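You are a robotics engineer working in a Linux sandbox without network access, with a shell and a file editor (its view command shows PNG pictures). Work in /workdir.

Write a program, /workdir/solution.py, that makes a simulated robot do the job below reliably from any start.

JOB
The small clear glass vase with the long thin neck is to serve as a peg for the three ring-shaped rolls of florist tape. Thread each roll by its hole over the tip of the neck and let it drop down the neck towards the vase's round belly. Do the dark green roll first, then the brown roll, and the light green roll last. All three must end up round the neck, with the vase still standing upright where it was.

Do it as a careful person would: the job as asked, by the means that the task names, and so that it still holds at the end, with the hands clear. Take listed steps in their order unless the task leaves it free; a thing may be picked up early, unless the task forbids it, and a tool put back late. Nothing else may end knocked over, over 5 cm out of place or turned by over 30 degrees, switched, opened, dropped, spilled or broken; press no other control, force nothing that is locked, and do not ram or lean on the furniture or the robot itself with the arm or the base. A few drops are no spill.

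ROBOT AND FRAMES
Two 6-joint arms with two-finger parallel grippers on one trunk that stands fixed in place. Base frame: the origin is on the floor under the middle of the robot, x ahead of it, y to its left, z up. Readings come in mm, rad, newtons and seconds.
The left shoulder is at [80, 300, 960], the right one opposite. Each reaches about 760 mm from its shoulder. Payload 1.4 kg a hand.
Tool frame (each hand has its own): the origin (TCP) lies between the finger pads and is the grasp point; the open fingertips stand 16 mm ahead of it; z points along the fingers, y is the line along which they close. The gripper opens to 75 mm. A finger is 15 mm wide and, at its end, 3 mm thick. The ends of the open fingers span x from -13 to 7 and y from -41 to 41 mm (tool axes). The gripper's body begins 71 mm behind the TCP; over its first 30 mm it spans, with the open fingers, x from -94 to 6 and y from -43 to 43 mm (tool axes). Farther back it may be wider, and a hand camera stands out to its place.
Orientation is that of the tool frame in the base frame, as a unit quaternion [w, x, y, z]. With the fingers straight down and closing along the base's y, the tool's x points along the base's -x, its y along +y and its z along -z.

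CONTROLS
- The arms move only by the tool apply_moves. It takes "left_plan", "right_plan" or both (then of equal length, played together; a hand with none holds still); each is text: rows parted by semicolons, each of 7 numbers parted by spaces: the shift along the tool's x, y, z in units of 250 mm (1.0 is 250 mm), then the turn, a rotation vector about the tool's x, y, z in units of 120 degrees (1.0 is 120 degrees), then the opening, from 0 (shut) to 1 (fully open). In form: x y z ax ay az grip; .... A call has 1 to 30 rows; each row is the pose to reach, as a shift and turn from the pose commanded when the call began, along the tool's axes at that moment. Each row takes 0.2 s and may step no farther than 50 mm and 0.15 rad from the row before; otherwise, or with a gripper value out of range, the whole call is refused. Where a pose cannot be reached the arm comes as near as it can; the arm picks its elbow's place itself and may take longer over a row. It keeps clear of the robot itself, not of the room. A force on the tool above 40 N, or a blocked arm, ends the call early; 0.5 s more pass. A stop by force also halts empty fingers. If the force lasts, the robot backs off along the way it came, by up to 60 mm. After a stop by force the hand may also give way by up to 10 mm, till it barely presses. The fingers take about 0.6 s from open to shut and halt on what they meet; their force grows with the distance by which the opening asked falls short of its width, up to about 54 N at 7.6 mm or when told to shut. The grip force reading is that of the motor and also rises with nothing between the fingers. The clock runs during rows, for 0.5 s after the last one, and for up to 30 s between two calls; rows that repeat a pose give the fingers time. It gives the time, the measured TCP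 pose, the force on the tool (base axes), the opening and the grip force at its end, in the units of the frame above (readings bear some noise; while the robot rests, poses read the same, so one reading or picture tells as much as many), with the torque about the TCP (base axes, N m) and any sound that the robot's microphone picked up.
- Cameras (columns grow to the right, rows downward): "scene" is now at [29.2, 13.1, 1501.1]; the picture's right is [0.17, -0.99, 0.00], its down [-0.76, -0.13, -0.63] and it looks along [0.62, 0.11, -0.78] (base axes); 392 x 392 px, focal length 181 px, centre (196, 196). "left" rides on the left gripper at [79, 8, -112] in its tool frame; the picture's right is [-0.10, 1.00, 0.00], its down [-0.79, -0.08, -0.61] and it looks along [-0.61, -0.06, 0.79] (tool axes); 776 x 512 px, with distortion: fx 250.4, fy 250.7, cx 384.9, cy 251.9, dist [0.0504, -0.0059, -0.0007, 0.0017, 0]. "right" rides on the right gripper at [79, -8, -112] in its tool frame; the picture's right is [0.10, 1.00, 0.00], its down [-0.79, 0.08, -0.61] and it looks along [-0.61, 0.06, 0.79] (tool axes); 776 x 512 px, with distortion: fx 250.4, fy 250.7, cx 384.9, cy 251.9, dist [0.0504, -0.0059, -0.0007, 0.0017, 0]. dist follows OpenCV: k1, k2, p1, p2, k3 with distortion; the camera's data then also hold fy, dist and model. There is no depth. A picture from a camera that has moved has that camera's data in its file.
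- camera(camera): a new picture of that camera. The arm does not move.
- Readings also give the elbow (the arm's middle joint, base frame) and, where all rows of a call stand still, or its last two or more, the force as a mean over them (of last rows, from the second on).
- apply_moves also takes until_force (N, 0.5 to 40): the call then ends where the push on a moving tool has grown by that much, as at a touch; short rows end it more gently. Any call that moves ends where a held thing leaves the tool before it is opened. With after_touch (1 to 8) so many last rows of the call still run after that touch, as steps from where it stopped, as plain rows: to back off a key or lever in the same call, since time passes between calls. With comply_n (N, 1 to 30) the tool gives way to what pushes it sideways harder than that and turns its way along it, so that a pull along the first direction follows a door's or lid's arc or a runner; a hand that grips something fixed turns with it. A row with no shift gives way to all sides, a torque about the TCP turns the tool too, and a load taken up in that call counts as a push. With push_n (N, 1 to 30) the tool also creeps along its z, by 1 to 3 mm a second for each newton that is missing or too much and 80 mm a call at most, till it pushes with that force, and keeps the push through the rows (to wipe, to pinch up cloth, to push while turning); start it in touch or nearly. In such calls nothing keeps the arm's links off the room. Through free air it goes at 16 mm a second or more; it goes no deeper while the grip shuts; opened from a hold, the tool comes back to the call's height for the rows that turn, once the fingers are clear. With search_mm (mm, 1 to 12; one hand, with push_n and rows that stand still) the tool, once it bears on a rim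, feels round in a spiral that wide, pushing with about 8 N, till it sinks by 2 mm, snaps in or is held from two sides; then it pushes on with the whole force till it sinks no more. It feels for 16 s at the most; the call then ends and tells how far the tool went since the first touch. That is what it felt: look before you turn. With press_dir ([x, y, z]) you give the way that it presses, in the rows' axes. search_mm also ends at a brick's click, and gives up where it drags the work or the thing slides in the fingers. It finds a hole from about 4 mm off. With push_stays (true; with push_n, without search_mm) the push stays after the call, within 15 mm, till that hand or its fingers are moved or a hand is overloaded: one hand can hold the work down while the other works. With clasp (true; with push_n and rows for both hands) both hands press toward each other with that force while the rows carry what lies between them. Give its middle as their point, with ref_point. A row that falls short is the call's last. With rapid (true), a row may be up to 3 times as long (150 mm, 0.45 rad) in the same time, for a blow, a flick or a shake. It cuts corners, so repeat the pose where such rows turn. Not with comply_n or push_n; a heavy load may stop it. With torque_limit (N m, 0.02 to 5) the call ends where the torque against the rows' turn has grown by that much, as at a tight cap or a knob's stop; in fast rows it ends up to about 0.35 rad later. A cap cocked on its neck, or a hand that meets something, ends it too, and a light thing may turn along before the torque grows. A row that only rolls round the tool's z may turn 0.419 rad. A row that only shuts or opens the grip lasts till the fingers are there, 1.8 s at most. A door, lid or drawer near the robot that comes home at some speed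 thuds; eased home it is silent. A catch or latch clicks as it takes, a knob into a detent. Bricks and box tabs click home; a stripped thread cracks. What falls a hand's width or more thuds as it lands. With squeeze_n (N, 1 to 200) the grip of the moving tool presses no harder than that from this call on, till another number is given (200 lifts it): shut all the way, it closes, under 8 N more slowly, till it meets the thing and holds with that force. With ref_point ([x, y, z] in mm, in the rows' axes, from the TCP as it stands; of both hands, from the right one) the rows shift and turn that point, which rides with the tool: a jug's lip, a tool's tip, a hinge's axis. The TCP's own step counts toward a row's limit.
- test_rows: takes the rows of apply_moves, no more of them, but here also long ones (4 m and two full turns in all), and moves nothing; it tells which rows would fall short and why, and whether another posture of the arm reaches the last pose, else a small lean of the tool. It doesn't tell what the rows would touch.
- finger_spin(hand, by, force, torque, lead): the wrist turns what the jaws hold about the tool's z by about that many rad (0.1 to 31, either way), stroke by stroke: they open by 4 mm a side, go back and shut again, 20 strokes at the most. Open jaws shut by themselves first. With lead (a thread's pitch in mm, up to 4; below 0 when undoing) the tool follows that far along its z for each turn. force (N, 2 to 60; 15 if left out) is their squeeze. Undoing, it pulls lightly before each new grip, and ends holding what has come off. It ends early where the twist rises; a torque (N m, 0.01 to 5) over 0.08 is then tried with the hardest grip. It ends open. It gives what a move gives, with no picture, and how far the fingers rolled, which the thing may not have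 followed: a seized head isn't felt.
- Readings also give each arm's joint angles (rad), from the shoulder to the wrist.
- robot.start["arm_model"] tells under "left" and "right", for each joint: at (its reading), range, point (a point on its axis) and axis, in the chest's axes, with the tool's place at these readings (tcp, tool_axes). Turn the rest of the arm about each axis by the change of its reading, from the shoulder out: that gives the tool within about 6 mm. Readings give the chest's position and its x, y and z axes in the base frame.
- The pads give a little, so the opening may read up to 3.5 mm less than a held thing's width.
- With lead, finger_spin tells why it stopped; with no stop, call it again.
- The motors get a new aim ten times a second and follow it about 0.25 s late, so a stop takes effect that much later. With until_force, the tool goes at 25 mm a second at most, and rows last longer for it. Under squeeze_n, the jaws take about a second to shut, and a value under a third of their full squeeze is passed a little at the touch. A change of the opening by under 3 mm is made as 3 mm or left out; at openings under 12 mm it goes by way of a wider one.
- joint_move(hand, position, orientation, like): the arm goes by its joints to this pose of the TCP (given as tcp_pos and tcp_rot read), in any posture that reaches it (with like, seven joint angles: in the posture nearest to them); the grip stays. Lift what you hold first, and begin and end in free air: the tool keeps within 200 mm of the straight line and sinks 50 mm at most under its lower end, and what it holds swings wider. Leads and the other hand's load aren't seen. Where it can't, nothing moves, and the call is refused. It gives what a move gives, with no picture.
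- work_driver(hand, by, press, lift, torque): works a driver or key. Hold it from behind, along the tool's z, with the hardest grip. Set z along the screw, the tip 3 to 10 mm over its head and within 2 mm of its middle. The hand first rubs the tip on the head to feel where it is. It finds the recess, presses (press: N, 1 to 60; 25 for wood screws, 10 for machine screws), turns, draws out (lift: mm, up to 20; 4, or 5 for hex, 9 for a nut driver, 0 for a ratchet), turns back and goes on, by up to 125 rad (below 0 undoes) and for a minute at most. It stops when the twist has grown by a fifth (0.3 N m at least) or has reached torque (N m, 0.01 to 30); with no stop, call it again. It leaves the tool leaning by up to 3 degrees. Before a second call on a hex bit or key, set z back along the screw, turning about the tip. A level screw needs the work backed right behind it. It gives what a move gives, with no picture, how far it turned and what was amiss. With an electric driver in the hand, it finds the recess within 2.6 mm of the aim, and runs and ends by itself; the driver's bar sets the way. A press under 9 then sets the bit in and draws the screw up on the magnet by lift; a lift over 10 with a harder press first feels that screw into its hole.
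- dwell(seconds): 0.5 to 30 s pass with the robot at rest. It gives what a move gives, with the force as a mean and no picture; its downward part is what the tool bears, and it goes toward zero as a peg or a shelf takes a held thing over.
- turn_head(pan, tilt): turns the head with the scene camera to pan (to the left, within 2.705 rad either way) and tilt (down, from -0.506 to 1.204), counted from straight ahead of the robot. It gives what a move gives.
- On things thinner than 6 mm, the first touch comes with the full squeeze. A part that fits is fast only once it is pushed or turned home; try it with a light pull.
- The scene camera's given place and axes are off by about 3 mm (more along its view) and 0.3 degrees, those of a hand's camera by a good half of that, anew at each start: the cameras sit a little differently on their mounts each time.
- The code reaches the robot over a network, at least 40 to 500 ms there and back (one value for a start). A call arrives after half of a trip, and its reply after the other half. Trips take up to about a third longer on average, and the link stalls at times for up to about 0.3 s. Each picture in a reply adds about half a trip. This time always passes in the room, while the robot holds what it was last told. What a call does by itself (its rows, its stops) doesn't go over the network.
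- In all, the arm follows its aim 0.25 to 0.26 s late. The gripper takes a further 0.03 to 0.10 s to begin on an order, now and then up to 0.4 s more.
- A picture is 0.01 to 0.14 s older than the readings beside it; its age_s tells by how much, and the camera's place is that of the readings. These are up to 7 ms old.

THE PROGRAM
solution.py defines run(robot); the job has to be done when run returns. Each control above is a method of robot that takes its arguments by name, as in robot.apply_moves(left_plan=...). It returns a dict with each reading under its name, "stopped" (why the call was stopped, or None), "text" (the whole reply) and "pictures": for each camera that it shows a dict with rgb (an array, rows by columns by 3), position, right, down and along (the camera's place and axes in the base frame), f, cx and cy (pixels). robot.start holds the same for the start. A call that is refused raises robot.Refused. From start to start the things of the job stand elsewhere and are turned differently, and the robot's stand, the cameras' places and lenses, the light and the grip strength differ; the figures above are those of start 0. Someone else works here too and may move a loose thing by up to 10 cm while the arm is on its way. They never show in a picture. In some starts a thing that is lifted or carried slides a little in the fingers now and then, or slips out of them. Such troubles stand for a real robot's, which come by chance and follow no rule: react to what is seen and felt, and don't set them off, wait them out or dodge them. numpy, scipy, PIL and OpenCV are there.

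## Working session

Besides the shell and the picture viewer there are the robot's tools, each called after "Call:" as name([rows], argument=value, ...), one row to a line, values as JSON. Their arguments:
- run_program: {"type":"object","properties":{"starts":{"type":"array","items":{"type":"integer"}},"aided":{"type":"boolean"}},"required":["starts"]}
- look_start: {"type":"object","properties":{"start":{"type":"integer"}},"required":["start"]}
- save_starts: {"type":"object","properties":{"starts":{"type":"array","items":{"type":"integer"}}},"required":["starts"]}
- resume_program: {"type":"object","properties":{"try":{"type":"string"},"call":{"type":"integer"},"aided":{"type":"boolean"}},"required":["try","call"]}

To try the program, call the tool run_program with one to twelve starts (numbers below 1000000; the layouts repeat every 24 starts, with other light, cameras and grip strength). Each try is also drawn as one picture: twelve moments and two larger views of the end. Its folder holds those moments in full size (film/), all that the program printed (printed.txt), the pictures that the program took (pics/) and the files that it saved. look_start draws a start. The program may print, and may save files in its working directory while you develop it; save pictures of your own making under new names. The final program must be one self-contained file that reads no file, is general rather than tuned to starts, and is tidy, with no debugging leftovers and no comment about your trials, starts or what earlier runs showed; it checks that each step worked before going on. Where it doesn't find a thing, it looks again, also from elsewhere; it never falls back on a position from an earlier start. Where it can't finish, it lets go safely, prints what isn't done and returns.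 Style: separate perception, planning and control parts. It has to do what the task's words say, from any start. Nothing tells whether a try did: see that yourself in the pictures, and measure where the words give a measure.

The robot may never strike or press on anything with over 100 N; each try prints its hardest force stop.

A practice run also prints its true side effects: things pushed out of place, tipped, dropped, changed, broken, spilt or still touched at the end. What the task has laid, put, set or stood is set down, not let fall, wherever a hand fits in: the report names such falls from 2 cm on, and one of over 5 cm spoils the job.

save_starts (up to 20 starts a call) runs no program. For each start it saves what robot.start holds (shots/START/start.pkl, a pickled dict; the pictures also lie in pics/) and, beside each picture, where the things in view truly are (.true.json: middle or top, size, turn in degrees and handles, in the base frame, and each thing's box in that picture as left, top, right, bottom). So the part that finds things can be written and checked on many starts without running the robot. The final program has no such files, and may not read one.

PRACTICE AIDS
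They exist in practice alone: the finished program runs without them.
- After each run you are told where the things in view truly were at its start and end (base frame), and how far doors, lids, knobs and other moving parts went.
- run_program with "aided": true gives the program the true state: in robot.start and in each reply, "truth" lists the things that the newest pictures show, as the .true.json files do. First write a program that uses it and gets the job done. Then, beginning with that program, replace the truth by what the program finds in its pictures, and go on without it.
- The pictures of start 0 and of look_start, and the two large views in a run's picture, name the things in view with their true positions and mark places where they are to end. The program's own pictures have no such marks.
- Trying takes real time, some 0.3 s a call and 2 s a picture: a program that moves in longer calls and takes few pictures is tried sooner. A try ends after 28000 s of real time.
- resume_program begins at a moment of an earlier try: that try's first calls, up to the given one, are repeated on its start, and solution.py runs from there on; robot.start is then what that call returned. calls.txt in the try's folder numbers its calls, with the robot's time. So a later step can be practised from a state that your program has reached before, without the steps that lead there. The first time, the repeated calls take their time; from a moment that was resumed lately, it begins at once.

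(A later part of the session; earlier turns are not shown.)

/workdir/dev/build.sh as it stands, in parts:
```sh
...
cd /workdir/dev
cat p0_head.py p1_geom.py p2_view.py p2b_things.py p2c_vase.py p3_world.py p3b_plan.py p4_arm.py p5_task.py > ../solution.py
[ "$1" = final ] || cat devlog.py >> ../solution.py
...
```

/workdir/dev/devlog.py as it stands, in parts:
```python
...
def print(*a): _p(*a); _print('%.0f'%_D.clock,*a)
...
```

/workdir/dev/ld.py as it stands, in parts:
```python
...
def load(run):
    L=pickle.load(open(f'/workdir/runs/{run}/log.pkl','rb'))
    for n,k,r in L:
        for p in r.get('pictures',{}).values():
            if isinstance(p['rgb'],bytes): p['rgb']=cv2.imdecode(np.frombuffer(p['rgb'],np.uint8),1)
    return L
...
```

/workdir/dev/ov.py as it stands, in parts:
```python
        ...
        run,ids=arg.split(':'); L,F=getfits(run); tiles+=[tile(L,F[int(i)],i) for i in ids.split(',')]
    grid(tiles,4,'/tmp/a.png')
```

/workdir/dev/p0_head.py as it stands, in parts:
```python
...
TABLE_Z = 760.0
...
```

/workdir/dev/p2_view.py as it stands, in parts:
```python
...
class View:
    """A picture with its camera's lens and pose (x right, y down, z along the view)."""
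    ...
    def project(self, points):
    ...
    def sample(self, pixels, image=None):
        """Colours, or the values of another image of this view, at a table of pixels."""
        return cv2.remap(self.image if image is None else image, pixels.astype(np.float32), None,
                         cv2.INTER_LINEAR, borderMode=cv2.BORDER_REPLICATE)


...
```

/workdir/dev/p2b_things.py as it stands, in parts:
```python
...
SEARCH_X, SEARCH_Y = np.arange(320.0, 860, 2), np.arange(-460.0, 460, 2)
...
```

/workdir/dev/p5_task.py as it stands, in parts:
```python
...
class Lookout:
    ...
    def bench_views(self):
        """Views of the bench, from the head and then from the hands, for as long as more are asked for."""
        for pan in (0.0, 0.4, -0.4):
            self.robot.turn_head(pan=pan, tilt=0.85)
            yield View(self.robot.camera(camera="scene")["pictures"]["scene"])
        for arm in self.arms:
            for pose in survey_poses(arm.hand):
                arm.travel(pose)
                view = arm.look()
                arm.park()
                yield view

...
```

Call:
run_program(starts=[219,220,221,222,223,224,225,226,227,228,229,230], aided=true)

```text
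start 219: the program ran to its end; ended at 283 s after 137 calls; force stops 0; side effects: none; picture: runs/016_start219/film.png
truly, at the start (base frame, mm): dark green florist tape middle [550.0, -308.0, 766.0], turned -90.0 degrees; bud vase middle [639.0, -97.0, 835.0], turned -3.0 degrees; florist tape middle [410.0, -119.0, 766.0], turned 50.0 degrees; light green florist tape middle [539.0, 80.0, 766.0], turned -5.0 degrees
truly, at the end (base frame, mm): dark green florist tape middle [638.0, -98.0, 837.0], turned -67.0 degrees; bud vase middle [639.0, -97.0, 835.0], turned -3.0 degrees; florist tape middle [639.0, -96.0, 849.0], turned 40.0 degrees; light green florist tape middle [638.0, -97.0, 861.0], turned -25.0 degrees; crepe petal middle [654.0, 412.0, 761.0], its own corners [[641.0, 387.0, 762.0], [677.0, 404.0, 762.0], [660.0, 436.0, 762.0], [626.0, 415.0, 762.0]], 100% lying open; crepe petal middle [692.0, 477.0, 761.0], its own corners [[667.0, 464.0, 762.0], [707.0, 458.0, 762.0], [711.0, 492.0, 762.0], [670.0, 495.0, 761.0]], 100% lying open
truly, parts that move: glue gun trigger turns from 0 (shut) to 18 (open) degrees: -0 at the start, -0 to -0 on the way, -0 at the end; wire stand turns from 0 (shut) to 95 (open) degrees: 0.1 at the start, 0.1 to 0.1 on the way, 0.1 at the end; glue gun switch turns from -12 (shut) to 12 (open) degrees: -12 at the start, -12 to -12 on the way, -12 at the end; pliers handle turns from 0 (shut) to 24 (open) degrees: 12 at the start, 12 to 12 on the way, 12 at the end
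283 All three rolls are round the vase's neck.

start 220: the program ran to its end; ended at 317 s after 149 calls; force stops 0; side effects: none; picture: runs/016_start220/film.png
truly, at the start (base frame, mm): dark green florist tape middle [615.0, -144.0, 766.0], turned 125.0 degrees; bud vase middle [722.0, 49.0, 835.0], turned -94.0 degrees; florist tape middle [457.0, -115.0, 766.0], turned 53.0 degrees; light green florist tape middle [581.0, 103.0, 766.0], turned 179.0 degrees
truly, at the end (base frame, mm): dark green florist tape middle [721.0, 51.0, 838.0], turned 158.0 degrees; bud vase middle [722.0, 49.0, 835.0], turned -94.0 degrees; florist tape middle [724.0, 51.0, 850.0], turned 78.0 degrees; light green florist tape middle [723.0, 50.0, 862.0], turned 179.0 degrees
truly, parts that move: glue gun trigger turns from 0 (shut) to 18 (open) degrees: -0 at the start, -0 to -0 on the way, -0 at the end; glue gun switch turns from -12 (shut) to 12 (open) degrees: -12 at the start, -12 to -12 on the way, -12 at the end; wire stand turns from 0 (shut) to 95 (open) degrees: 0.1 at the start, 0.1 to 0.1 on the way, 0.1 at the end; pliers handle turns from 0 (shut) to 24 (open) degrees: 12 at the start, 12 to 12 on the way, 12 at the end
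317 All three rolls are round the vase's neck.

start 221: the program ran to its end; ended at 265 s after 137 calls; force stops 0; side effects: none; picture: runs/016_start221/film.png
truly, at the start (base frame, mm): dark green florist tape middle [536.0, -218.0, 766.0], turned 137.0 degrees; bud vase middle [659.0, 2.0, 835.0], turned 176.0 degrees; florist tape middle [539.0, -54.0, 766.0], turned 72.0 degrees; light green florist tape middle [566.0, 56.0, 766.0], turned 11.0 degrees
truly, at the end (base frame, mm): dark green florist tape middle [659.0, 2.0, 836.0], turned 146.0 degrees; bud vase middle [659.0, 2.0, 835.0], turned 176.0 degrees; florist tape middle [663.0, 3.0, 848.0], turned 75.0 degrees; light green florist tape middle [659.0, 2.0, 860.0], turned 10.0 degrees
truly, parts that move: glue gun trigger turns from 0 (shut) to 18 (open) degrees: -0 at the start, -0 to -0 on the way, -0 at the end; glue gun switch turns from -12 (shut) to 12 (open) degrees: -12 at the start, -12 to -12 on the way, -12 at the end; wire stand turns from 0 (shut) to 95 (open) degrees: 0.1 at the start, 0.1 to 0.1 on the way, 0.1 at the end; pliers handle turns from 0 (shut) to 24 (open) degrees: 12 at the start, 12 to 12 on the way, 12 at the end
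265 All three rolls are round the vase's neck.

start 222: the program ran to its end; ended at 279 s after 132 calls; force stops 0; side effects: none; picture: runs/016_start222/film.png
truly, at the start (base frame, mm): dark green florist tape middle [591.0, -93.0, 766.0], turned 110.0 degrees; bud vase middle [676.0, 155.0, 835.0], turned 87.0 degrees; florist tape middle [467.0, 47.0, 766.0], turned -175.0 degrees; light green florist tape middle [519.0, 178.0, 766.0], turned 102.0 degrees
truly, at the end (base frame, mm): dark green florist tape middle [675.0, 155.0, 837.0], turned 118.0 degrees; bud vase middle [676.0, 155.0, 835.0], turned 87.0 degrees; florist tape middle [676.0, 156.0, 849.0], turned -157.0 degrees; light green florist tape middle [676.0, 155.0, 861.0], turned 104.0 degrees
truly, parts that move: glue gun trigger turns from 0 (shut) to 18 (open) degrees: -0 at the start, -0 to -0 on the way, -0 at the end; wire stand turns from 0 (shut) to 95 (open) degrees: 0.1 at the start, 0.1 to 0.1 on the way, 0.1 at the end; glue gun switch turns from -12 (shut) to 12 (open) degrees: -12 at the start, -12 to -12 on the way, -12 at the end; pliers handle turns from 0 (shut) to 24 (open) degrees: 12 at the start, 12 to 12 on the way, 12 at the end
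279 All three rolls are round the vase's neck.

start 223: the program ran to its end; ended at 267 s after 134 calls; force stops 0; side effects: none; picture: runs/016_start223/film.png
truly, at the start (base frame, mm): dark green florist tape middle [600.0, -278.0, 766.0], turned -90.0 degrees; bud vase middle [747.0, -80.0, 835.0], turned 176.0 degrees; florist tape middle [597.0, -94.0, 766.0], turned -90.0 degrees; light green florist tape middle [602.0, 17.0, 766.0], turned -38.0 degrees
truly, at the end (base frame, mm): dark green florist tape middle [747.0, -80.0, 836.0], turned -65.0 degrees; bud vase middle [747.0, -80.0, 835.0], turned 176.0 degrees; florist tape middle [750.0, -84.0, 848.0], turned -95.0 degrees; light green florist tape middle [747.0, -81.0, 860.0], turned -50.0 degrees; crepe petal middle [704.0, 462.0, 761.0], its own corners [[691.0, 437.0, 762.0], [727.0, 454.0, 762.0], [710.0, 485.0, 762.0], [676.0, 465.0, 762.0]], 100% lying open
truly, parts that move: wire stand turns from 0 (shut) to 95 (open) degrees: 0.1 at the start, 0.1 to 0.1 on the way, 0.1 at the end; glue gun switch turns from -12 (shut) to 12 (open) degrees: -12 at the start, -12 to -12 on the way, -12 at the end; glue gun trigger turns from 0 (shut) to 18 (open) degrees: -0 at the start, -0 to -0 on the way, -0 at the end; pliers handle turns from 0 (shut) to 24 (open) degrees: 12 at the start, 12 to 12 on the way, 12 at the end
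267 All three rolls are round the vase's neck.

start 224: the program ran to its end; ended at 362 s after 172 calls; force stops 0; side effects: none; picture: runs/016_start224/film.png
truly, at the start (base frame, mm): dark green florist tape middle [510.0, -81.0, 766.0], turned -94.0 degrees; bud vase middle [734.0, -39.0, 835.0], turned 100.0 degrees; florist tape middle [539.0, 12.0, 766.0], turned -95.0 degrees; light green florist tape middle [540.0, 225.0, 766.0], turned 173.0 degrees; glue gun cord middle [768.0, -424.0, 768.0]
truly, at the end (base frame, mm): dark green florist tape middle [734.0, -39.0, 836.0], turned -110.0 degrees; bud vase middle [734.0, -39.0, 835.0], turned 100.0 degrees; florist tape middle [735.0, -36.0, 848.0], turned -107.0 degrees; light green florist tape middle [735.0, -36.0, 860.0], turned 133.0 degrees; crepe petal middle [704.0, 512.0, 761.0], its own corners [[691.0, 487.0, 762.0], [727.0, 504.0, 762.0], [710.0, 536.0, 762.0], [676.0, 515.0, 762.0]], 100% lying open
truly, parts that move: wire stand turns from 0 (shut) to 95 (open) degrees: 0.1 at the start, 0.1 to 0.1 on the way, 0.1 at the end; glue gun switch turns from -12 (shut) to 12 (open) degrees: -12 at the start, -12 to -12 on the way, -12 at the end; pliers handle turns from 0 (shut) to 24 (open) degrees: 12 at the start, 12 to 12 on the way, 12 at the end; glue gun trigger turns from 0 (shut) to 18 (open) degrees: -0 at the start, -0 to -0 on the way, -0 at the end
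362 All three rolls are round the vase's neck.

start 225: the program ran to its end; ended at 274 s after 126 calls; force stops 0; side effects: none; picture: runs/016_start225/film.png
truly, at the start (base frame, mm): dark green florist tape middle [420.0, -110.0, 766.0], turned 141.0 degrees; bud vase middle [632.0, 24.0, 835.0], turned -17.0 degrees; florist tape middle [520.0, 54.0, 766.0], turned -104.0 degrees; light green florist tape middle [516.0, 190.0, 766.0], turned -21.0 degrees
truly, at the end (base frame, mm): dark green florist tape middle [632.0, 24.0, 836.0], turned 163.0 degrees; bud vase middle [632.0, 24.0, 835.0], turned -17.0 degrees; florist tape middle [633.0, 25.0, 848.0], turned -99.0 degrees; light green florist tape middle [633.0, 22.0, 860.0], turned -33.0 degrees; crepe petal middle [654.0, 512.0, 761.0], its own corners [[641.0, 487.0, 762.0], [677.0, 504.0, 762.0], [660.0, 536.0, 762.0], [626.0, 515.0, 762.0]], 100% lying open; crepe petal middle [678.0, 442.0, 762.0], its own corners [[658.0, 422.0, 762.0], [698.0, 428.0, 761.0], [691.0, 462.0, 761.0], [652.0, 453.0, 762.0]], 100% lying open; crepe petal middle [667.0, 382.0, 761.0], its own corners [[641.0, 370.0, 762.0], [681.0, 361.0, 762.0], [687.0, 397.0, 762.0], [646.0, 402.0, 761.0]], 100% lying open; crepe petal middle [692.0, 577.0, 761.0], its own corners [[667.0, 564.0, 762.0], [707.0, 558.0, 762.0], [711.0, 592.0, 762.0], [670.0, 595.0, 761.0]], 100% lying open
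truly, parts that move: glue gun trigger turns from 0 (shut) to 18 (open) degrees: -0 at the start, -0 to -0 on the way, -0 at the end; wire stand turns from 0 (shut) to 95 (open) degrees: 0.1 at the start, 0.1 to 0.1 on the way, 0.1 at the end; glue gun switch turns from -12 (shut) to 12 (open) degrees: -12 at the start, -12 to -12 on the way, -12 at the end; pliers handle turns from 0 (shut) to 24 (open) degrees: 12 at the start, 12 to 12 on the way, 12 at the end
274 All three rolls are round the vase's neck.

start 226: the program ran to its end; ended at 261 s after 130 calls; force stops 0; side effects: none; picture: runs/016_start226/film.png
truly, at the start (base frame, mm): dark green florist tape middle [587.0, -49.0, 766.0], turned 176.0 degrees; bud vase middle [745.0, 140.0, 835.0], turned 121.0 degrees; florist tape middle [577.0, 55.0, 766.0], turned 6.0 degrees; light green florist tape middle [597.0, 160.0, 766.0], turned -53.0 degrees
truly, at the end (base frame, mm): dark green florist tape middle [744.0, 141.0, 838.0], turned -164.0 degrees; bud vase middle [745.0, 140.0, 835.0], turned 121.0 degrees; florist tape middle [744.0, 140.0, 850.0], turned 18.0 degrees; light green florist tape middle [747.0, 141.0, 862.0], turned -51.0 degrees
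truly, parts that move: glue gun switch turns from -12 (shut) to 12 (open) degrees: -12 at the start, -12 to -12 on the way, -12 at the end; glue gun trigger turns from 0 (shut) to 18 (open) degrees: -0 at the start, -0 to -0 on the way, -0 at the end; wire stand turns from 0 (shut) to 95 (open) degrees: 0.1 at the start, 0.1 to 0.1 on the way, 0.1 at the end
261 All three rolls are round the vase's neck.

start 227: the program ran to its end; ended at 306 s after 164 calls; force stops 0; side effects: none; picture: runs/016_start227/film.png
truly, at the start (base frame, mm): dark green florist tape middle [565.0, -230.0, 766.0], turned 66.0 degrees; bud vase middle [711.0, -89.0, 835.0], turned -97.0 degrees; florist tape middle [521.0, -18.0, 766.0], turned 30.0 degrees; light green florist tape middle [635.0, 77.0, 766.0], turned 163.0 degrees
truly, at the end (base frame, mm): dark green florist tape middle [711.0, -89.0, 836.0], turned 83.0 degrees; bud vase middle [711.0, -89.0, 835.0], turned -97.0 degrees; florist tape middle [710.0, -91.0, 848.0], turned 10.0 degrees; light green florist tape middle [710.0, -91.0, 860.0], turned 130.0 degrees
truly, parts that move: glue gun switch turns from -12 (shut) to 12 (open) degrees: -12 at the start, -12 to -12 on the way, -12 at the end; glue gun trigger turns from 0 (shut) to 18 (open) degrees: -0 at the start, -0 to -0 on the way, -0 at the end; wire stand turns from 0 (shut) to 95 (open) degrees: 0.1 at the start, 0.1 to 0.1 on the way, 0.1 at the end; pliers handle turns from 0 (shut) to 24 (open) degrees: 12 at the start, 12 to 12 on the way, 12 at the end
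306 All three rolls are round the vase's neck.

start 228: the program ran to its end; ended at 293 s after 149 calls; force stops 0; side effects: none; picture: runs/016_start228/film.png
truly, at the start (base frame, mm): dark green florist tape middle [537.0, -163.0, 766.0], turned 59.0 degrees; bud vase middle [699.0, -39.0, 835.0], turned -167.0 degrees; florist tape middle [529.0, -19.0, 766.0], turned -55.0 degrees; light green florist tape middle [594.0, 109.0, 766.0], turned 111.0 degrees
truly, at the end (base frame, mm): dark green florist tape middle [699.0, -39.0, 836.0], turned 73.0 degrees; bud vase middle [699.0, -39.0, 835.0], turned -167.0 degrees; florist tape middle [697.0, -42.0, 849.0], turned -66.0 degrees; light green florist tape middle [701.0, -40.0, 860.0], turned 96.0 degrees
truly, parts that move: glue gun trigger turns from 0 (shut) to 18 (open) degrees: -0 at the start, -0 to -0 on the way, -0 at the end; wire stand turns from 0 (shut) to 95 (open) degrees: 0.1 at the start, 0.1 to 0.1 on the way, 0.1 at the end; pliers handle turns from 0 (shut) to 24 (open) degrees: 12 at the start, 12 to 12 on the way, 12 at the end; glue gun switch turns from -12 (shut) to 12 (open) degrees: -12 at the start, -12 to -12 on the way, -12 at the end
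293 All three rolls are round the vase's neck.

start 229: the program ran to its end; ended at 292 s after 141 calls; force stops 0; side effects: none; picture: runs/016_start229/film.png
truly, at the start (base frame, mm): dark green florist tape middle [598.0, -172.0, 766.0], turned -161.0 degrees; bud vase middle [730.0, -83.0, 835.0], turned 133.0 degrees; florist tape middle [497.0, -6.0, 766.0], turned 116.0 degrees; light green florist tape middle [610.0, -36.0, 766.0], turned -132.0 degrees
truly, at the end (base frame, mm): dark green florist tape middle [730.0, -83.0, 837.0], turned -167.0 degrees; bud vase middle [730.0, -83.0, 835.0], turned 133.0 degrees; florist tape middle [735.0, -84.0, 848.0], turned 89.0 degrees; light green florist tape middle [732.0, -81.0, 861.0], turned -141.0 degrees
truly, parts that move: glue gun trigger turns from 0 (shut) to 18 (open) degrees: -0 at the start, -0 to -0 on the way, -0 at the end; wire stand turns from 0 (shut) to 95 (open) degrees: 0.1 at the start, 0.1 to 0.1 on the way, 0.1 at the end; pliers handle turns from 0 (shut) to 24 (open) degrees: 12 at the start, 12 to 12 on the way, 12 at the end; glue gun switch turns from -12 (shut) to 12 (open) degrees: -12 at the start, -12 to -12 on the way, -12 at the end
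291 All three rolls are round the vase's neck.

start 230: the program ran to its end; ended at 977 s after 350 calls; force stops 0; side effects: tape on the floor; tape was dropped, not set down; picture: runs/016_start230/film.png
truly, at the start (base frame, mm): dark green florist tape middle [589.0, -178.0, 766.0], turned 128.0 degrees; bud vase middle [737.0, 104.0, 835.0], turned -118.0 degrees; florist tape middle [490.0, -53.0, 766.0], turned -101.0 degrees; light green florist tape middle [499.0, 103.0, 766.0], turned 111.0 degrees
truly, at the end (base frame, mm): bud vase middle [737.0, 104.0, 835.0], turned -118.0 degrees; florist tape middle [490.0, -53.0, 766.0], turned -101.0 degrees; light green florist tape middle [499.0, 103.0, 766.0], turned 111.0 degrees
truly, parts that move: glue gun switch turns from -12 (shut) to 12 (open) degrees: -12 at the start, -12 to -12 on the way, -12 at the end; glue gun trigger turns from 0 (shut) to 18 (open) degrees: -0 at the start, -0 to -0 on the way, -0 at the end; wire stand turns from 0 (shut) to 95 (open) degrees: 0.1 at the start, 0.1 to 0.1 on the way, 0.1 at the end; pliers handle turns from 0 (shut) to 24 (open) degrees: 12 at the start, 12 to 12 on the way, 12 at the end
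192 Trouble with the dark green roll: it isn't to be seen.
261 Trouble with the dark green roll: it isn't to be seen.
330 Trouble with the dark green roll: it isn't to be seen.
515 Trouble with the dark green roll: it isn't to be seen.
585 Trouble with the dark green roll: it isn't to be seen.
654 Trouble with the dark green roll: it isn't to be seen.
838 Trouble with the dark green roll: it isn't to be seen.
907 Trouble with the dark green roll: it isn't to be seen.
977 Trouble with the dark green roll: it isn't to be seen.
977 Not threaded: dark green, brown, light green.
```

```bash
cd /workdir/runs; grep -v "^[0-9.]*   fit" 016_start230/trace.txt | head -30 | cut -c1-200; python3 - <<'E'
import pickle
L=pickle.load(open('016_start230/log.pkl','rb'))
for i in range(28,56):
    n,k,r=L[i]
    t=r['text']
    tr=[(x['centre']) for x in r.get('truth',[]) if x['name'].startswith('dark')]
    extra=[l for l in t.split('\n') if not any(l.startswith(p) for p in ('clock','left_','right_','chest','head','left joints','right joints'))]
    print(i,n,[ (a,len(b.split(';'))) if 'plan' in a else (a,b) for a,b in k.items()], r.get('clock'), r.get('right_tcp_pos'), r.get('right_grip_width'), r.get('right_grasp_force'),tr, [e[:100] for e in extra])
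E
```

```text
12.7 find_rolls ('dark green', array([ 594., -182.])) ('light green', array([500., 100.])) ('brown', array([492., -56.]))
84.3 find_rolls ('dark green', array([ 594., -182.])) ('light green', array([500., 100.])) ('brown', array([492., -56.]))
84.3 choose_grasp dark green right 50 tilt inf
94.1 settle right miss [-0.2 -0.7 -1.3] [ 0.  -0.  -0.1] F [4.3, 1.2, -2.9] elbow 1.98 call 35
97.2 settle right miss [ 0.2 -0.1 -0.3] [-0.1 -0.   0. ] F [-4.0, -1.1, 2.5] elbow 1.83 call 37
99.2 grip right 66.6 call 38
100.9 check_hold True 30 clar 2.68 [6.1 0.3 9.7] pitch 50.4 ny -0.0
110.0 check_hold True 33 clar 2.41 [6.7 0.1 9.8] pitch 43.3 ny 1.8
114.0 settle right miss [-0.1 -0.2 -0.7] [ 0.1  0.3 -0.2] F [-1.9, -0.4, 2.9] elbow 2.58 call 46
115.4 release right 75.0 call 47
117.0 lay_down right
166.2 find_rolls ('brown', array([494., -56.]))
172.1 is_on_neck dark green False
185.2 is_on_neck dark green False
192.0 Trouble with the dark green roll: it isn't to be seen.
235.3 find_rolls ('brown', array([492., -56.]))
241.6 is_on_neck dark green False
254.2 is_on_neck dark green False
261.0 Trouble with the dark green roll: it isn't to be seen.
304.3 find_rolls ('brown', array([494., -56.]))
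310.6 is_on_neck dark green False
323.2 is_on_neck dark green False
329.9 Trouble with the dark green roll: it isn't to be seen.
373.9 find_rolls ('brown', array([494., -56.]))
488.9 find_rolls ('brown', array([492., -56.]))
495.2 is_on_neck dark green False
508.3 is_on_neck dark green False
515.1 Trouble with the dark green roll: it isn't to be seen.
558.6 find_rolls ('brown', array([492., -56.]))
564.9 is_on_neck dark green False
28 apply_moves [('right_plan', 29)] 83.2 [346.0, -496.8, 1021.1] 75.0 0.0 [[589.0, -178.0, 766.0]] []
29 turn_head [('pan', 0.0), ('tilt', 0.85)] 84.3 [345.9, -496.8, 1021.1] 75.0 0.0 [[589.0, -178.0, 766.0]] []
30 camera [('camera', 'scene')] None None None None [[589.0, -178.0, 766.0]] ['taken']
31 apply_moves [('right_plan', 16)] 88.8 [549.9, -184.7, 977.8] 75.0 0.0 [[589.0, -178.0, 766.0]] []
32 apply_moves [('right_plan', 8)] 91.1 [550.3, -184.1, 851.2] 75.0 0.1 [[589.0, -178.0, 766.0]] []
33 camera [('camera', 'right')] None None None None [[589.0, -178.0, 766.0]] ['taken']
34 apply_moves [('right_plan', 5)] 92.9 [558.8, -181.6, 793.1] 75.0 0.1 [[589.0, -178.0, 766.0]] []
35 apply_moves [('right_plan', 3)] 94.1 [556.0, -182.6, 791.6] 75.0 0.0 [[589.0, -178.0, 766.0]] []
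36 camera [('camera', 'right')] None None None None [[589.0, -178.0, 766.0]] ['taken']
37 apply_moves [('right_plan', 11)] 97.2 [585.4, -174.9, 780.0] 75.0 0.1 [[589.0, -178.0, 766.0]] []
38 apply_moves [('right_plan', 6), ('squeeze_n', 30.0)] 99.2 [585.9, -174.7, 780.5] 66.6 29.7 [[589.0, -180.0, 766.0]] []
39 apply_moves [('right_plan', 5)] 100.9 [585.0, -175.7, 803.3] 66.6 29.6 [[588.0, -180.0, 788.0]] []
40 camera [('camera', 'right')] None None None None [[588.0, -180.0, 788.0]] ['taken']
41 apply_moves [('right_plan', 11)] 104.0 [581.1, -175.0, 978.1] 66.2 28.3 [[585.0, -179.0, 962.0]] []
42 apply_moves [('right_plan', 12)] 107.5 [415.1, -175.4, 979.9] 65.0 29.3 [[417.0, -178.0, 964.0]] []
43 apply_moves [('right_plan', 9)] 110.0 [413.7, -174.2, 800.9] 65.0 29.2 [[416.0, -177.0, 786.0]] []
44 camera [('camera', 'right')] None None None None [[416.0, -177.0, 786.0]] ['taken']
45 apply_moves [('right_plan', 8)] 112.5 [411.6, -176.7, 779.8] 65.0 29.3 [[414.0, -179.0, 766.0]] []
46 apply_moves [('right_plan', 4)] 114.0 [417.0, -174.8, 783.4] 65.0 29.7 [[420.0, -178.0, 769.0]] []
47 apply_moves [('right_plan', 4)] 115.4 [417.8, -174.8, 783.2] 75.0 0.0 [[301.0, -165.0, 6.0]] ['heard: thud']
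48 apply_moves [('right_plan', 5)] 117.0 [405.1, -178.6, 809.4] 75.0 0.0 [[301.0, -165.0, 6.0]] []
49 apply_moves [('right_plan', 9)] 119.5 [406.0, -179.8, 978.8] 75.0 0.0 [[301.0, -165.0, 6.0]] []
50 apply_moves [('right_plan', 15)] 123.1 [343.8, -496.6, 1021.7] 75.0 0.0 [[301.0, -165.0, 6.0]] []
51 turn_head [('pan', 0.0), ('tilt', 0.85)] 124.3 [343.8, -496.6, 1021.7] 75.0 0.1 [[301.0, -165.0, 6.0]] []
52 camera [('camera', 'scene')] None None None None [[301.0, -165.0, 6.0]] ['taken']
53 turn_head [('pan', 0.4), ('tilt', 0.85)] 125.9 [343.7, -496.7, 1021.6] 75.0 0.0 [[301.0, -165.0, 6.0]] []
54 camera [('camera', 'scene')] None None None None [[301.0, -165.0, 6.0]] ['taken']
55 turn_head [('pan', -0.4), ('tilt', 0.85)] 127.8 [343.6, -496.7, 1021.5] 75.0 0.0 [[301.0, -165.0, 6.0]] []
```

View /workdir/runs/016_start230/film.png

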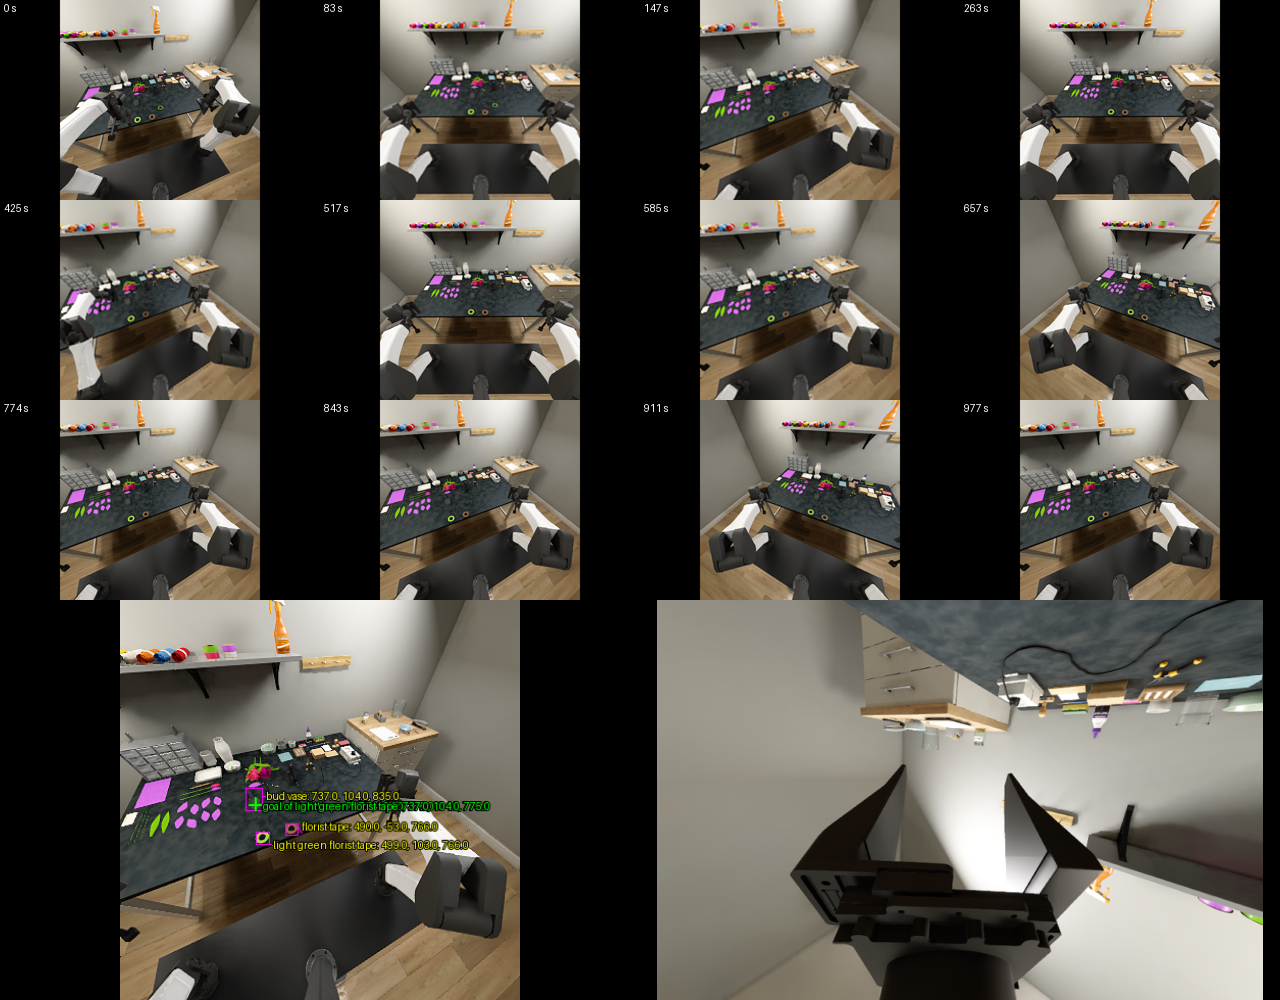

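```bash
cd /workdir/dev; cat > b1.py <<'E'
import pickle,glob,sys,numpy as np,cv2
src=open('p0_head.py').read()+open('p1_geom.py').read()+open('p2_view.py').read()+open('p2b_things.py').read()
exec(src)
runs={}
for d in sorted(glob.glob('../runs/01[2-6]_start*')):
    s=int(d.split('start')[1]); runs[s%24]=d
tiles=[]
for l in range(24):
    if l not in runs: print('missing',l); tiles.append(np.zeros((170,300,3),np.uint8)); continue
    L=pickle.load(open(runs[l]+'/log.pkl','rb'))
    p=[r['pictures']['scene'] for n,k,r in L if n=='camera' and k['camera']=='scene'][1]
    p=dict(p); p['rgb']=cv2.imdecode(np.frombuffer(p['rgb'],np.uint8),1)
    v=View(p)
    x,y=np.meshgrid(np.arange(800,290,-3.),np.arange(450,-450,-3.),indexing='ij')
    im=v.sample(v.project(np.dstack([x,y,x*0+760])))
    im=np.clip(255*(im/255)**0.6,0,255).astype(np.uint8)[...,::-1].copy()
    for X in (400,450,500): cv2.line(im,(0,(800-X)//3),(8,(800-X)//3),(0,255,255),1); cv2.line(im,(146,(800-X)//3),(154,(800-X)//3),(0,255,255),1);cv2.line(im,(292,(800-X)//3),(300,(800-X)//3),(0,255,255),1)
    cv2.putText(im,str(l),(2,14),0,0.5,(255,255,255),1)
    tiles.append(im)
cv2.imwrite('/tmp/a.png',np.vstack([np.hstack(tiles[i:i+4]) for i in range(0,24,4)]))
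E
python3 b1.py
```

```text
(no output)
```

View /tmp/a.png

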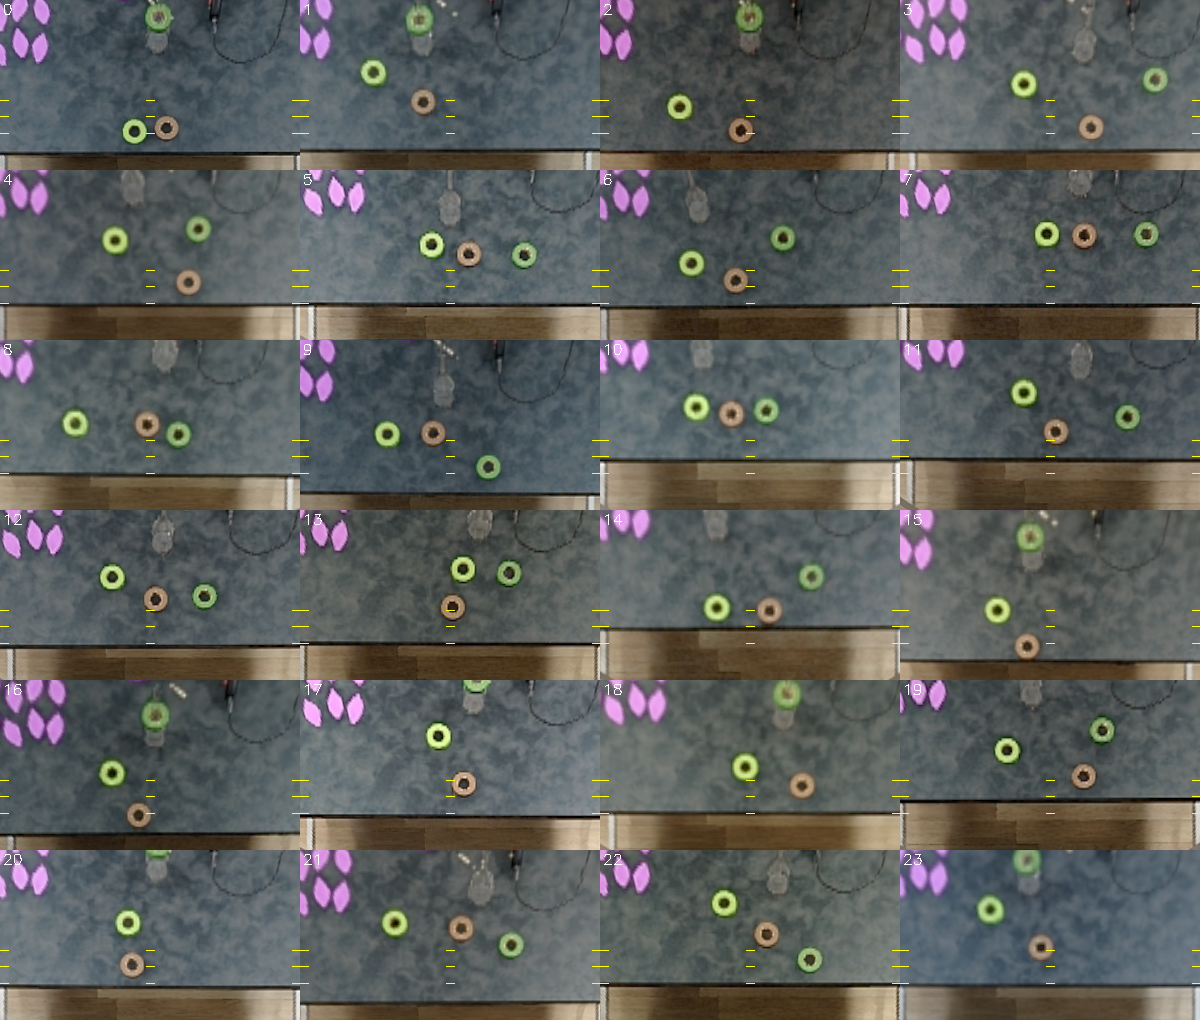

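```bash
cd /workdir/dev; cat > b2.py <<'E'
import pickle,glob,sys,numpy as np,cv2
src=open('p0_head.py').read()+open('p1_geom.py').read()+open('p2_view.py').read()+open('p2b_things.py').read()
exec(src)
def maps(view):
    x, y = np.meshgrid(SEARCH_X, SEARCH_Y, indexing="ij")
    pixels = view.project(np.dstack([x, y, np.full_like(x, TABLE_Z)]))
    levels = cv2.GaussianBlur(np.log(view.sample(pixels) + 10), (0, 0), 2)
    gap = levels - np.median(levels[(abs(x - 580) < 100) & (abs(y) < 250)], axis=0)
    return x,y,np.ptp(gap,axis=2),gap.mean(2)
tiles=[]
for d in sorted(glob.glob('../runs/01[2-6]_start*')):
    s=int(d.split('start')[1])
    L=pickle.load(open(d+'/log.pkl','rb'))
    p=[r['pictures']['scene'] for n,k,r in L if n=='camera' and k['camera']=='scene'][0]
    p=dict(p); p['rgb']=cv2.imdecode(np.frombuffer(p['rgb'],np.uint8),1)
    v=View(p)
    x,y,c,b=maps(v)
    edge={0:350,1:350,2:350,3:350,9:350,15:350,16:350,21:350,10:450,11:450,14:450,19:450}.get(s%24,400)
    on=(x>edge+15)&(x<600)&(abs(y)<260)
    for t in L[0][2].get('truth',[])+[t for n,k,r in L[1:12] for t in r.get('truth',[])]:
        if 'tape' in t['name'] or 'vase' in t['name']: on&=np.hypot(x-t['centre'][0],y-t['centre'][1])>65
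    off=(x<edge-15)&(abs(y)<260)
    print(s,s%24,edge,'bench chroma',np.percentile(c[on],[50,99,99.9,100]).round(2),'bright',np.percentile(b[on],[0,1,99,100]).round(2),'| floor chroma',np.percentile(c[off],[0,5,50]).round(2),'bright',np.percentile(b[off],[5,50,95]).round(2))
E
python3 b2.py
```

```text
200 8 400 bench chroma [0.05 0.11 0.12 0.13] bright [-0.38 -0.26  0.28  0.32] | floor chroma [0.58 0.73 0.93] bright [-0.91 -0.67 -0.26]
201 9 350 bench chroma [0.04 0.13 0.15 0.15] bright [-0.35 -0.28  0.3   0.39] | floor chroma [0.68 0.74 0.85] bright [-0.79 -0.63 -0.49]
202 10 450 bench chroma [0.05 0.12 0.13 0.14] bright [-0.27 -0.23  0.33  0.37] | floor chroma [0.68 0.79 0.88] bright [-0.78 -0.49 -0.2 ]
203 11 450 bench chroma [0.05 0.13 0.15 0.16] bright [-0.42 -0.3   0.31  0.42] | floor chroma [0.38 0.59 0.85] bright [-0.52 -0.25  0.15]
204 12 400 bench chroma [0.05 0.14 0.15 0.16] bright [-0.35 -0.28  0.36  0.41] | floor chroma [0.56 0.7  0.82] bright [-0.69 -0.5  -0.2 ]
205 13 400 bench chroma [0.05 0.12 0.13 0.13] bright [-0.34 -0.29  0.29  0.35] | floor chroma [0.56 0.69 0.9 ] bright [-0.95 -0.72 -0.45]
206 14 450 bench chroma [0.05 0.11 0.13 0.14] bright [-0.36 -0.3   0.41  0.43] | floor chroma [0.6  0.75 0.88] bright [-0.7  -0.37  0.02]
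207 15 350 bench chroma [0.04 0.1  0.12 0.13] bright [-0.36 -0.29  0.29  0.39] | floor chroma [0.73 0.78 0.86] bright [-0.82 -0.68 -0.54]Traceback (most recent call last):
  File "/workdir/dev/b2.py", line 13, in <module>
    L=pickle.load(open(d+'/log.pkl','rb'))
                  ~~~~^^^^^^^^^^^^^^^^^^^
FileNotFoundError: [Errno 2] No such file or directory: '../runs/013_start204/log.pkl'
```

```bash
cd /workdir/dev; sed -i "s/01\[2-6\]_start/01[4-6]_start/" b2.py; python3 b2.py
```

```text
205 13 400 bench chroma [0.04 0.12 0.13 0.13] bright [-0.35 -0.28  0.3   0.36] | floor chroma [0.51 0.65 0.9 ] bright [-0.95 -0.69 -0.4 ]
208 16 350 bench chroma [0.04 0.11 0.12 0.13] bright [-0.35 -0.25  0.35  0.39] | floor chroma [0.33 0.47 0.68] bright [-1.02 -0.8  -0.65]
209 17 400 bench chroma [0.04 0.1  0.11 0.12] bright [-0.37 -0.25  0.29  0.36] | floor chroma [0.58 0.74 0.9 ] bright [-0.82 -0.64 -0.4 ]
210 18 400 bench chroma [0.05 0.12 0.17 0.23] bright [-0.37 -0.25  0.32  0.36] | floor chroma [0.74 0.82 0.97] bright [-0.71 -0.46 -0.04]
211 19 450 bench chroma [0.04 0.11 0.12 0.13] bright [-0.31 -0.24  0.34  0.39] | floor chroma [0.31 0.6  0.91] bright [-0.58 -0.27  0.17]
212 20 400 bench chroma [0.04 0.11 0.12 0.13] bright [-0.24 -0.18  0.28  0.31] | floor chroma [0.61 0.7  0.97] bright [-0.69 -0.38  0.04]
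213 21 350 bench chroma [0.05 0.14 0.15 0.15] bright [-0.29 -0.21  0.4   0.48] | floor chroma [0.61 0.68 0.85] bright [-0.72 -0.52 -0.36]
214 22 400 bench chroma [0.05 0.12 0.13 0.13] bright [-0.33 -0.27  0.38  0.45] | floor chroma [0.63 0.75 0.87] bright [-0.91 -0.7  -0.42]
215 23 400 bench chroma [0.05 0.16 0.17 0.18] bright [-0.33 -0.26  0.3   0.35] | floor chroma [0.65 0.75 0.91] bright [-0.66 -0.4  -0.04]
216 0 350 bench chroma [0.04 0.1  0.12 0.12] bright [-0.32 -0.21  0.32  0.37] | floor chroma [0.5  0.63 0.83] bright [-1.02 -0.73 -0.6 ]
217 1 350 bench chroma [0.05 0.13 0.15 0.15] bright [-0.35 -0.25  0.27  0.32] | floor chroma [0.77 0.88 0.95] bright [-0.86 -0.66 -0.51]
218 2 350 bench chroma [0.05 0.12 0.15 0.16] bright [-0.37 -0.27  0.34  0.43] | floor chroma [0.66 0.73 0.85] bright [-0.59 -0.41 -0.26]
205 13 400 bench chroma [0.04 0.12 0.13 0.13] bright [-0.36 -0.28  0.3   0.35] | floor chroma [0.56 0.7  0.9 ] bright [-0.93 -0.72 -0.42]
211 19 450 bench chroma [0.04 0.1  0.11 0.12] bright [-0.33 -0.25  0.34  0.4 ] | floor chroma [0.31 0.59 0.91] bright [-0.6  -0.27  0.16]
213 21 350 bench chroma [0.05 0.14 0.15 0.15] bright [-0.28 -0.22  0.41  0.48] | floor chroma [0.61 0.67 0.85] bright [-0.75 -0.52 -0.35]
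214 22 400 bench chroma [0.05 0.12 0.13 0.14] bright [-0.34 -0.28  0.37  0.45] | floor chroma [0.64 0.75 0.87] bright [-0.87 -0.7  -0.4 ]
219 3 350 bench chroma [0.04 0.1  0.11 0.12] bright [-0.34 -0.25  0.33  0.38] | floor chroma [0.78 0.88 0.99] bright [-0.84 -0.59 -0.48]
220 4 400 bench chroma [0.05 0.13 0.14 0.15] bright [-0.32 -0.24  0.37  0.43] | floor chroma [0.7  0.78 0.88] bright [-0.79 -0.52 -0.15]
221 5 400 bench chroma [0.05 0.13 0.15 0.15] bright [-0.35 -0.29  0.32  0.36] | floor chroma [0.64 0.76 0.94] bright [-0.73 -0.45 -0.01]
222 6 400 bench chroma [0.05 0.12 0.14 0.15] bright [-0.28 -0.24  0.33  0.4 ] | floor chroma [0.51 0.75 0.9 ] bright [-0.82 -0.56 -0.21]
223 7 400 bench chroma [0.05 0.13 0.15 0.16] bright [-0.4  -0.31  0.38  0.44] | floor chroma [0.54 0.69 0.83] bright [-0.77 -0.57 -0.35]
224 8 400 bench chroma [0.06 0.12 0.14 0.15] bright [-0.44 -0.33  0.27  0.32] | floor chroma [0.63 0.71 0.9 ] bright [-0.56 -0.31  0.1 ]
225 9 350 bench chroma [0.05 0.13 0.14 0.15] bright [-0.34 -0.28  0.35  0.42] | floor chroma [0.56 0.61 0.87] bright [-0.71 -0.54 -0.37]
226 10 450 bench chroma [0.05 0.13 0.14 0.14] bright [-0.28 -0.23  0.31  0.37] | floor chroma [0.58 0.7  0.92] bright [-0.6  -0.23  0.13]
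227 11 450 bench chroma [0.05 0.11 0.13 0.14] bright [-0.35 -0.22  0.4   0.44] | floor chroma [0.59 0.71 0.9 ] bright [-0.5  -0.25  0.21]
228 12 400 bench chroma [0.05 0.11 0.12 0.13] bright [-0.32 -0.23  0.32  0.37] | floor chroma [0.57 0.72 0.95] bright [-0.7  -0.43  0.05]
229 13 400 bench chroma [0.04 0.1  0.12 0.13] bright [-0.33 -0.25  0.33  0.38] | floor chroma [0.72 0.77 0.86] bright [-0.7  -0.52 -0.13]
230 14 450 bench chroma [0.05 0.13 0.15 0.15] bright [-0.29 -0.23  0.27  0.3 ] | floor chroma [0.53 0.68 0.89] bright [-0.71 -0.42 -0.03]
```

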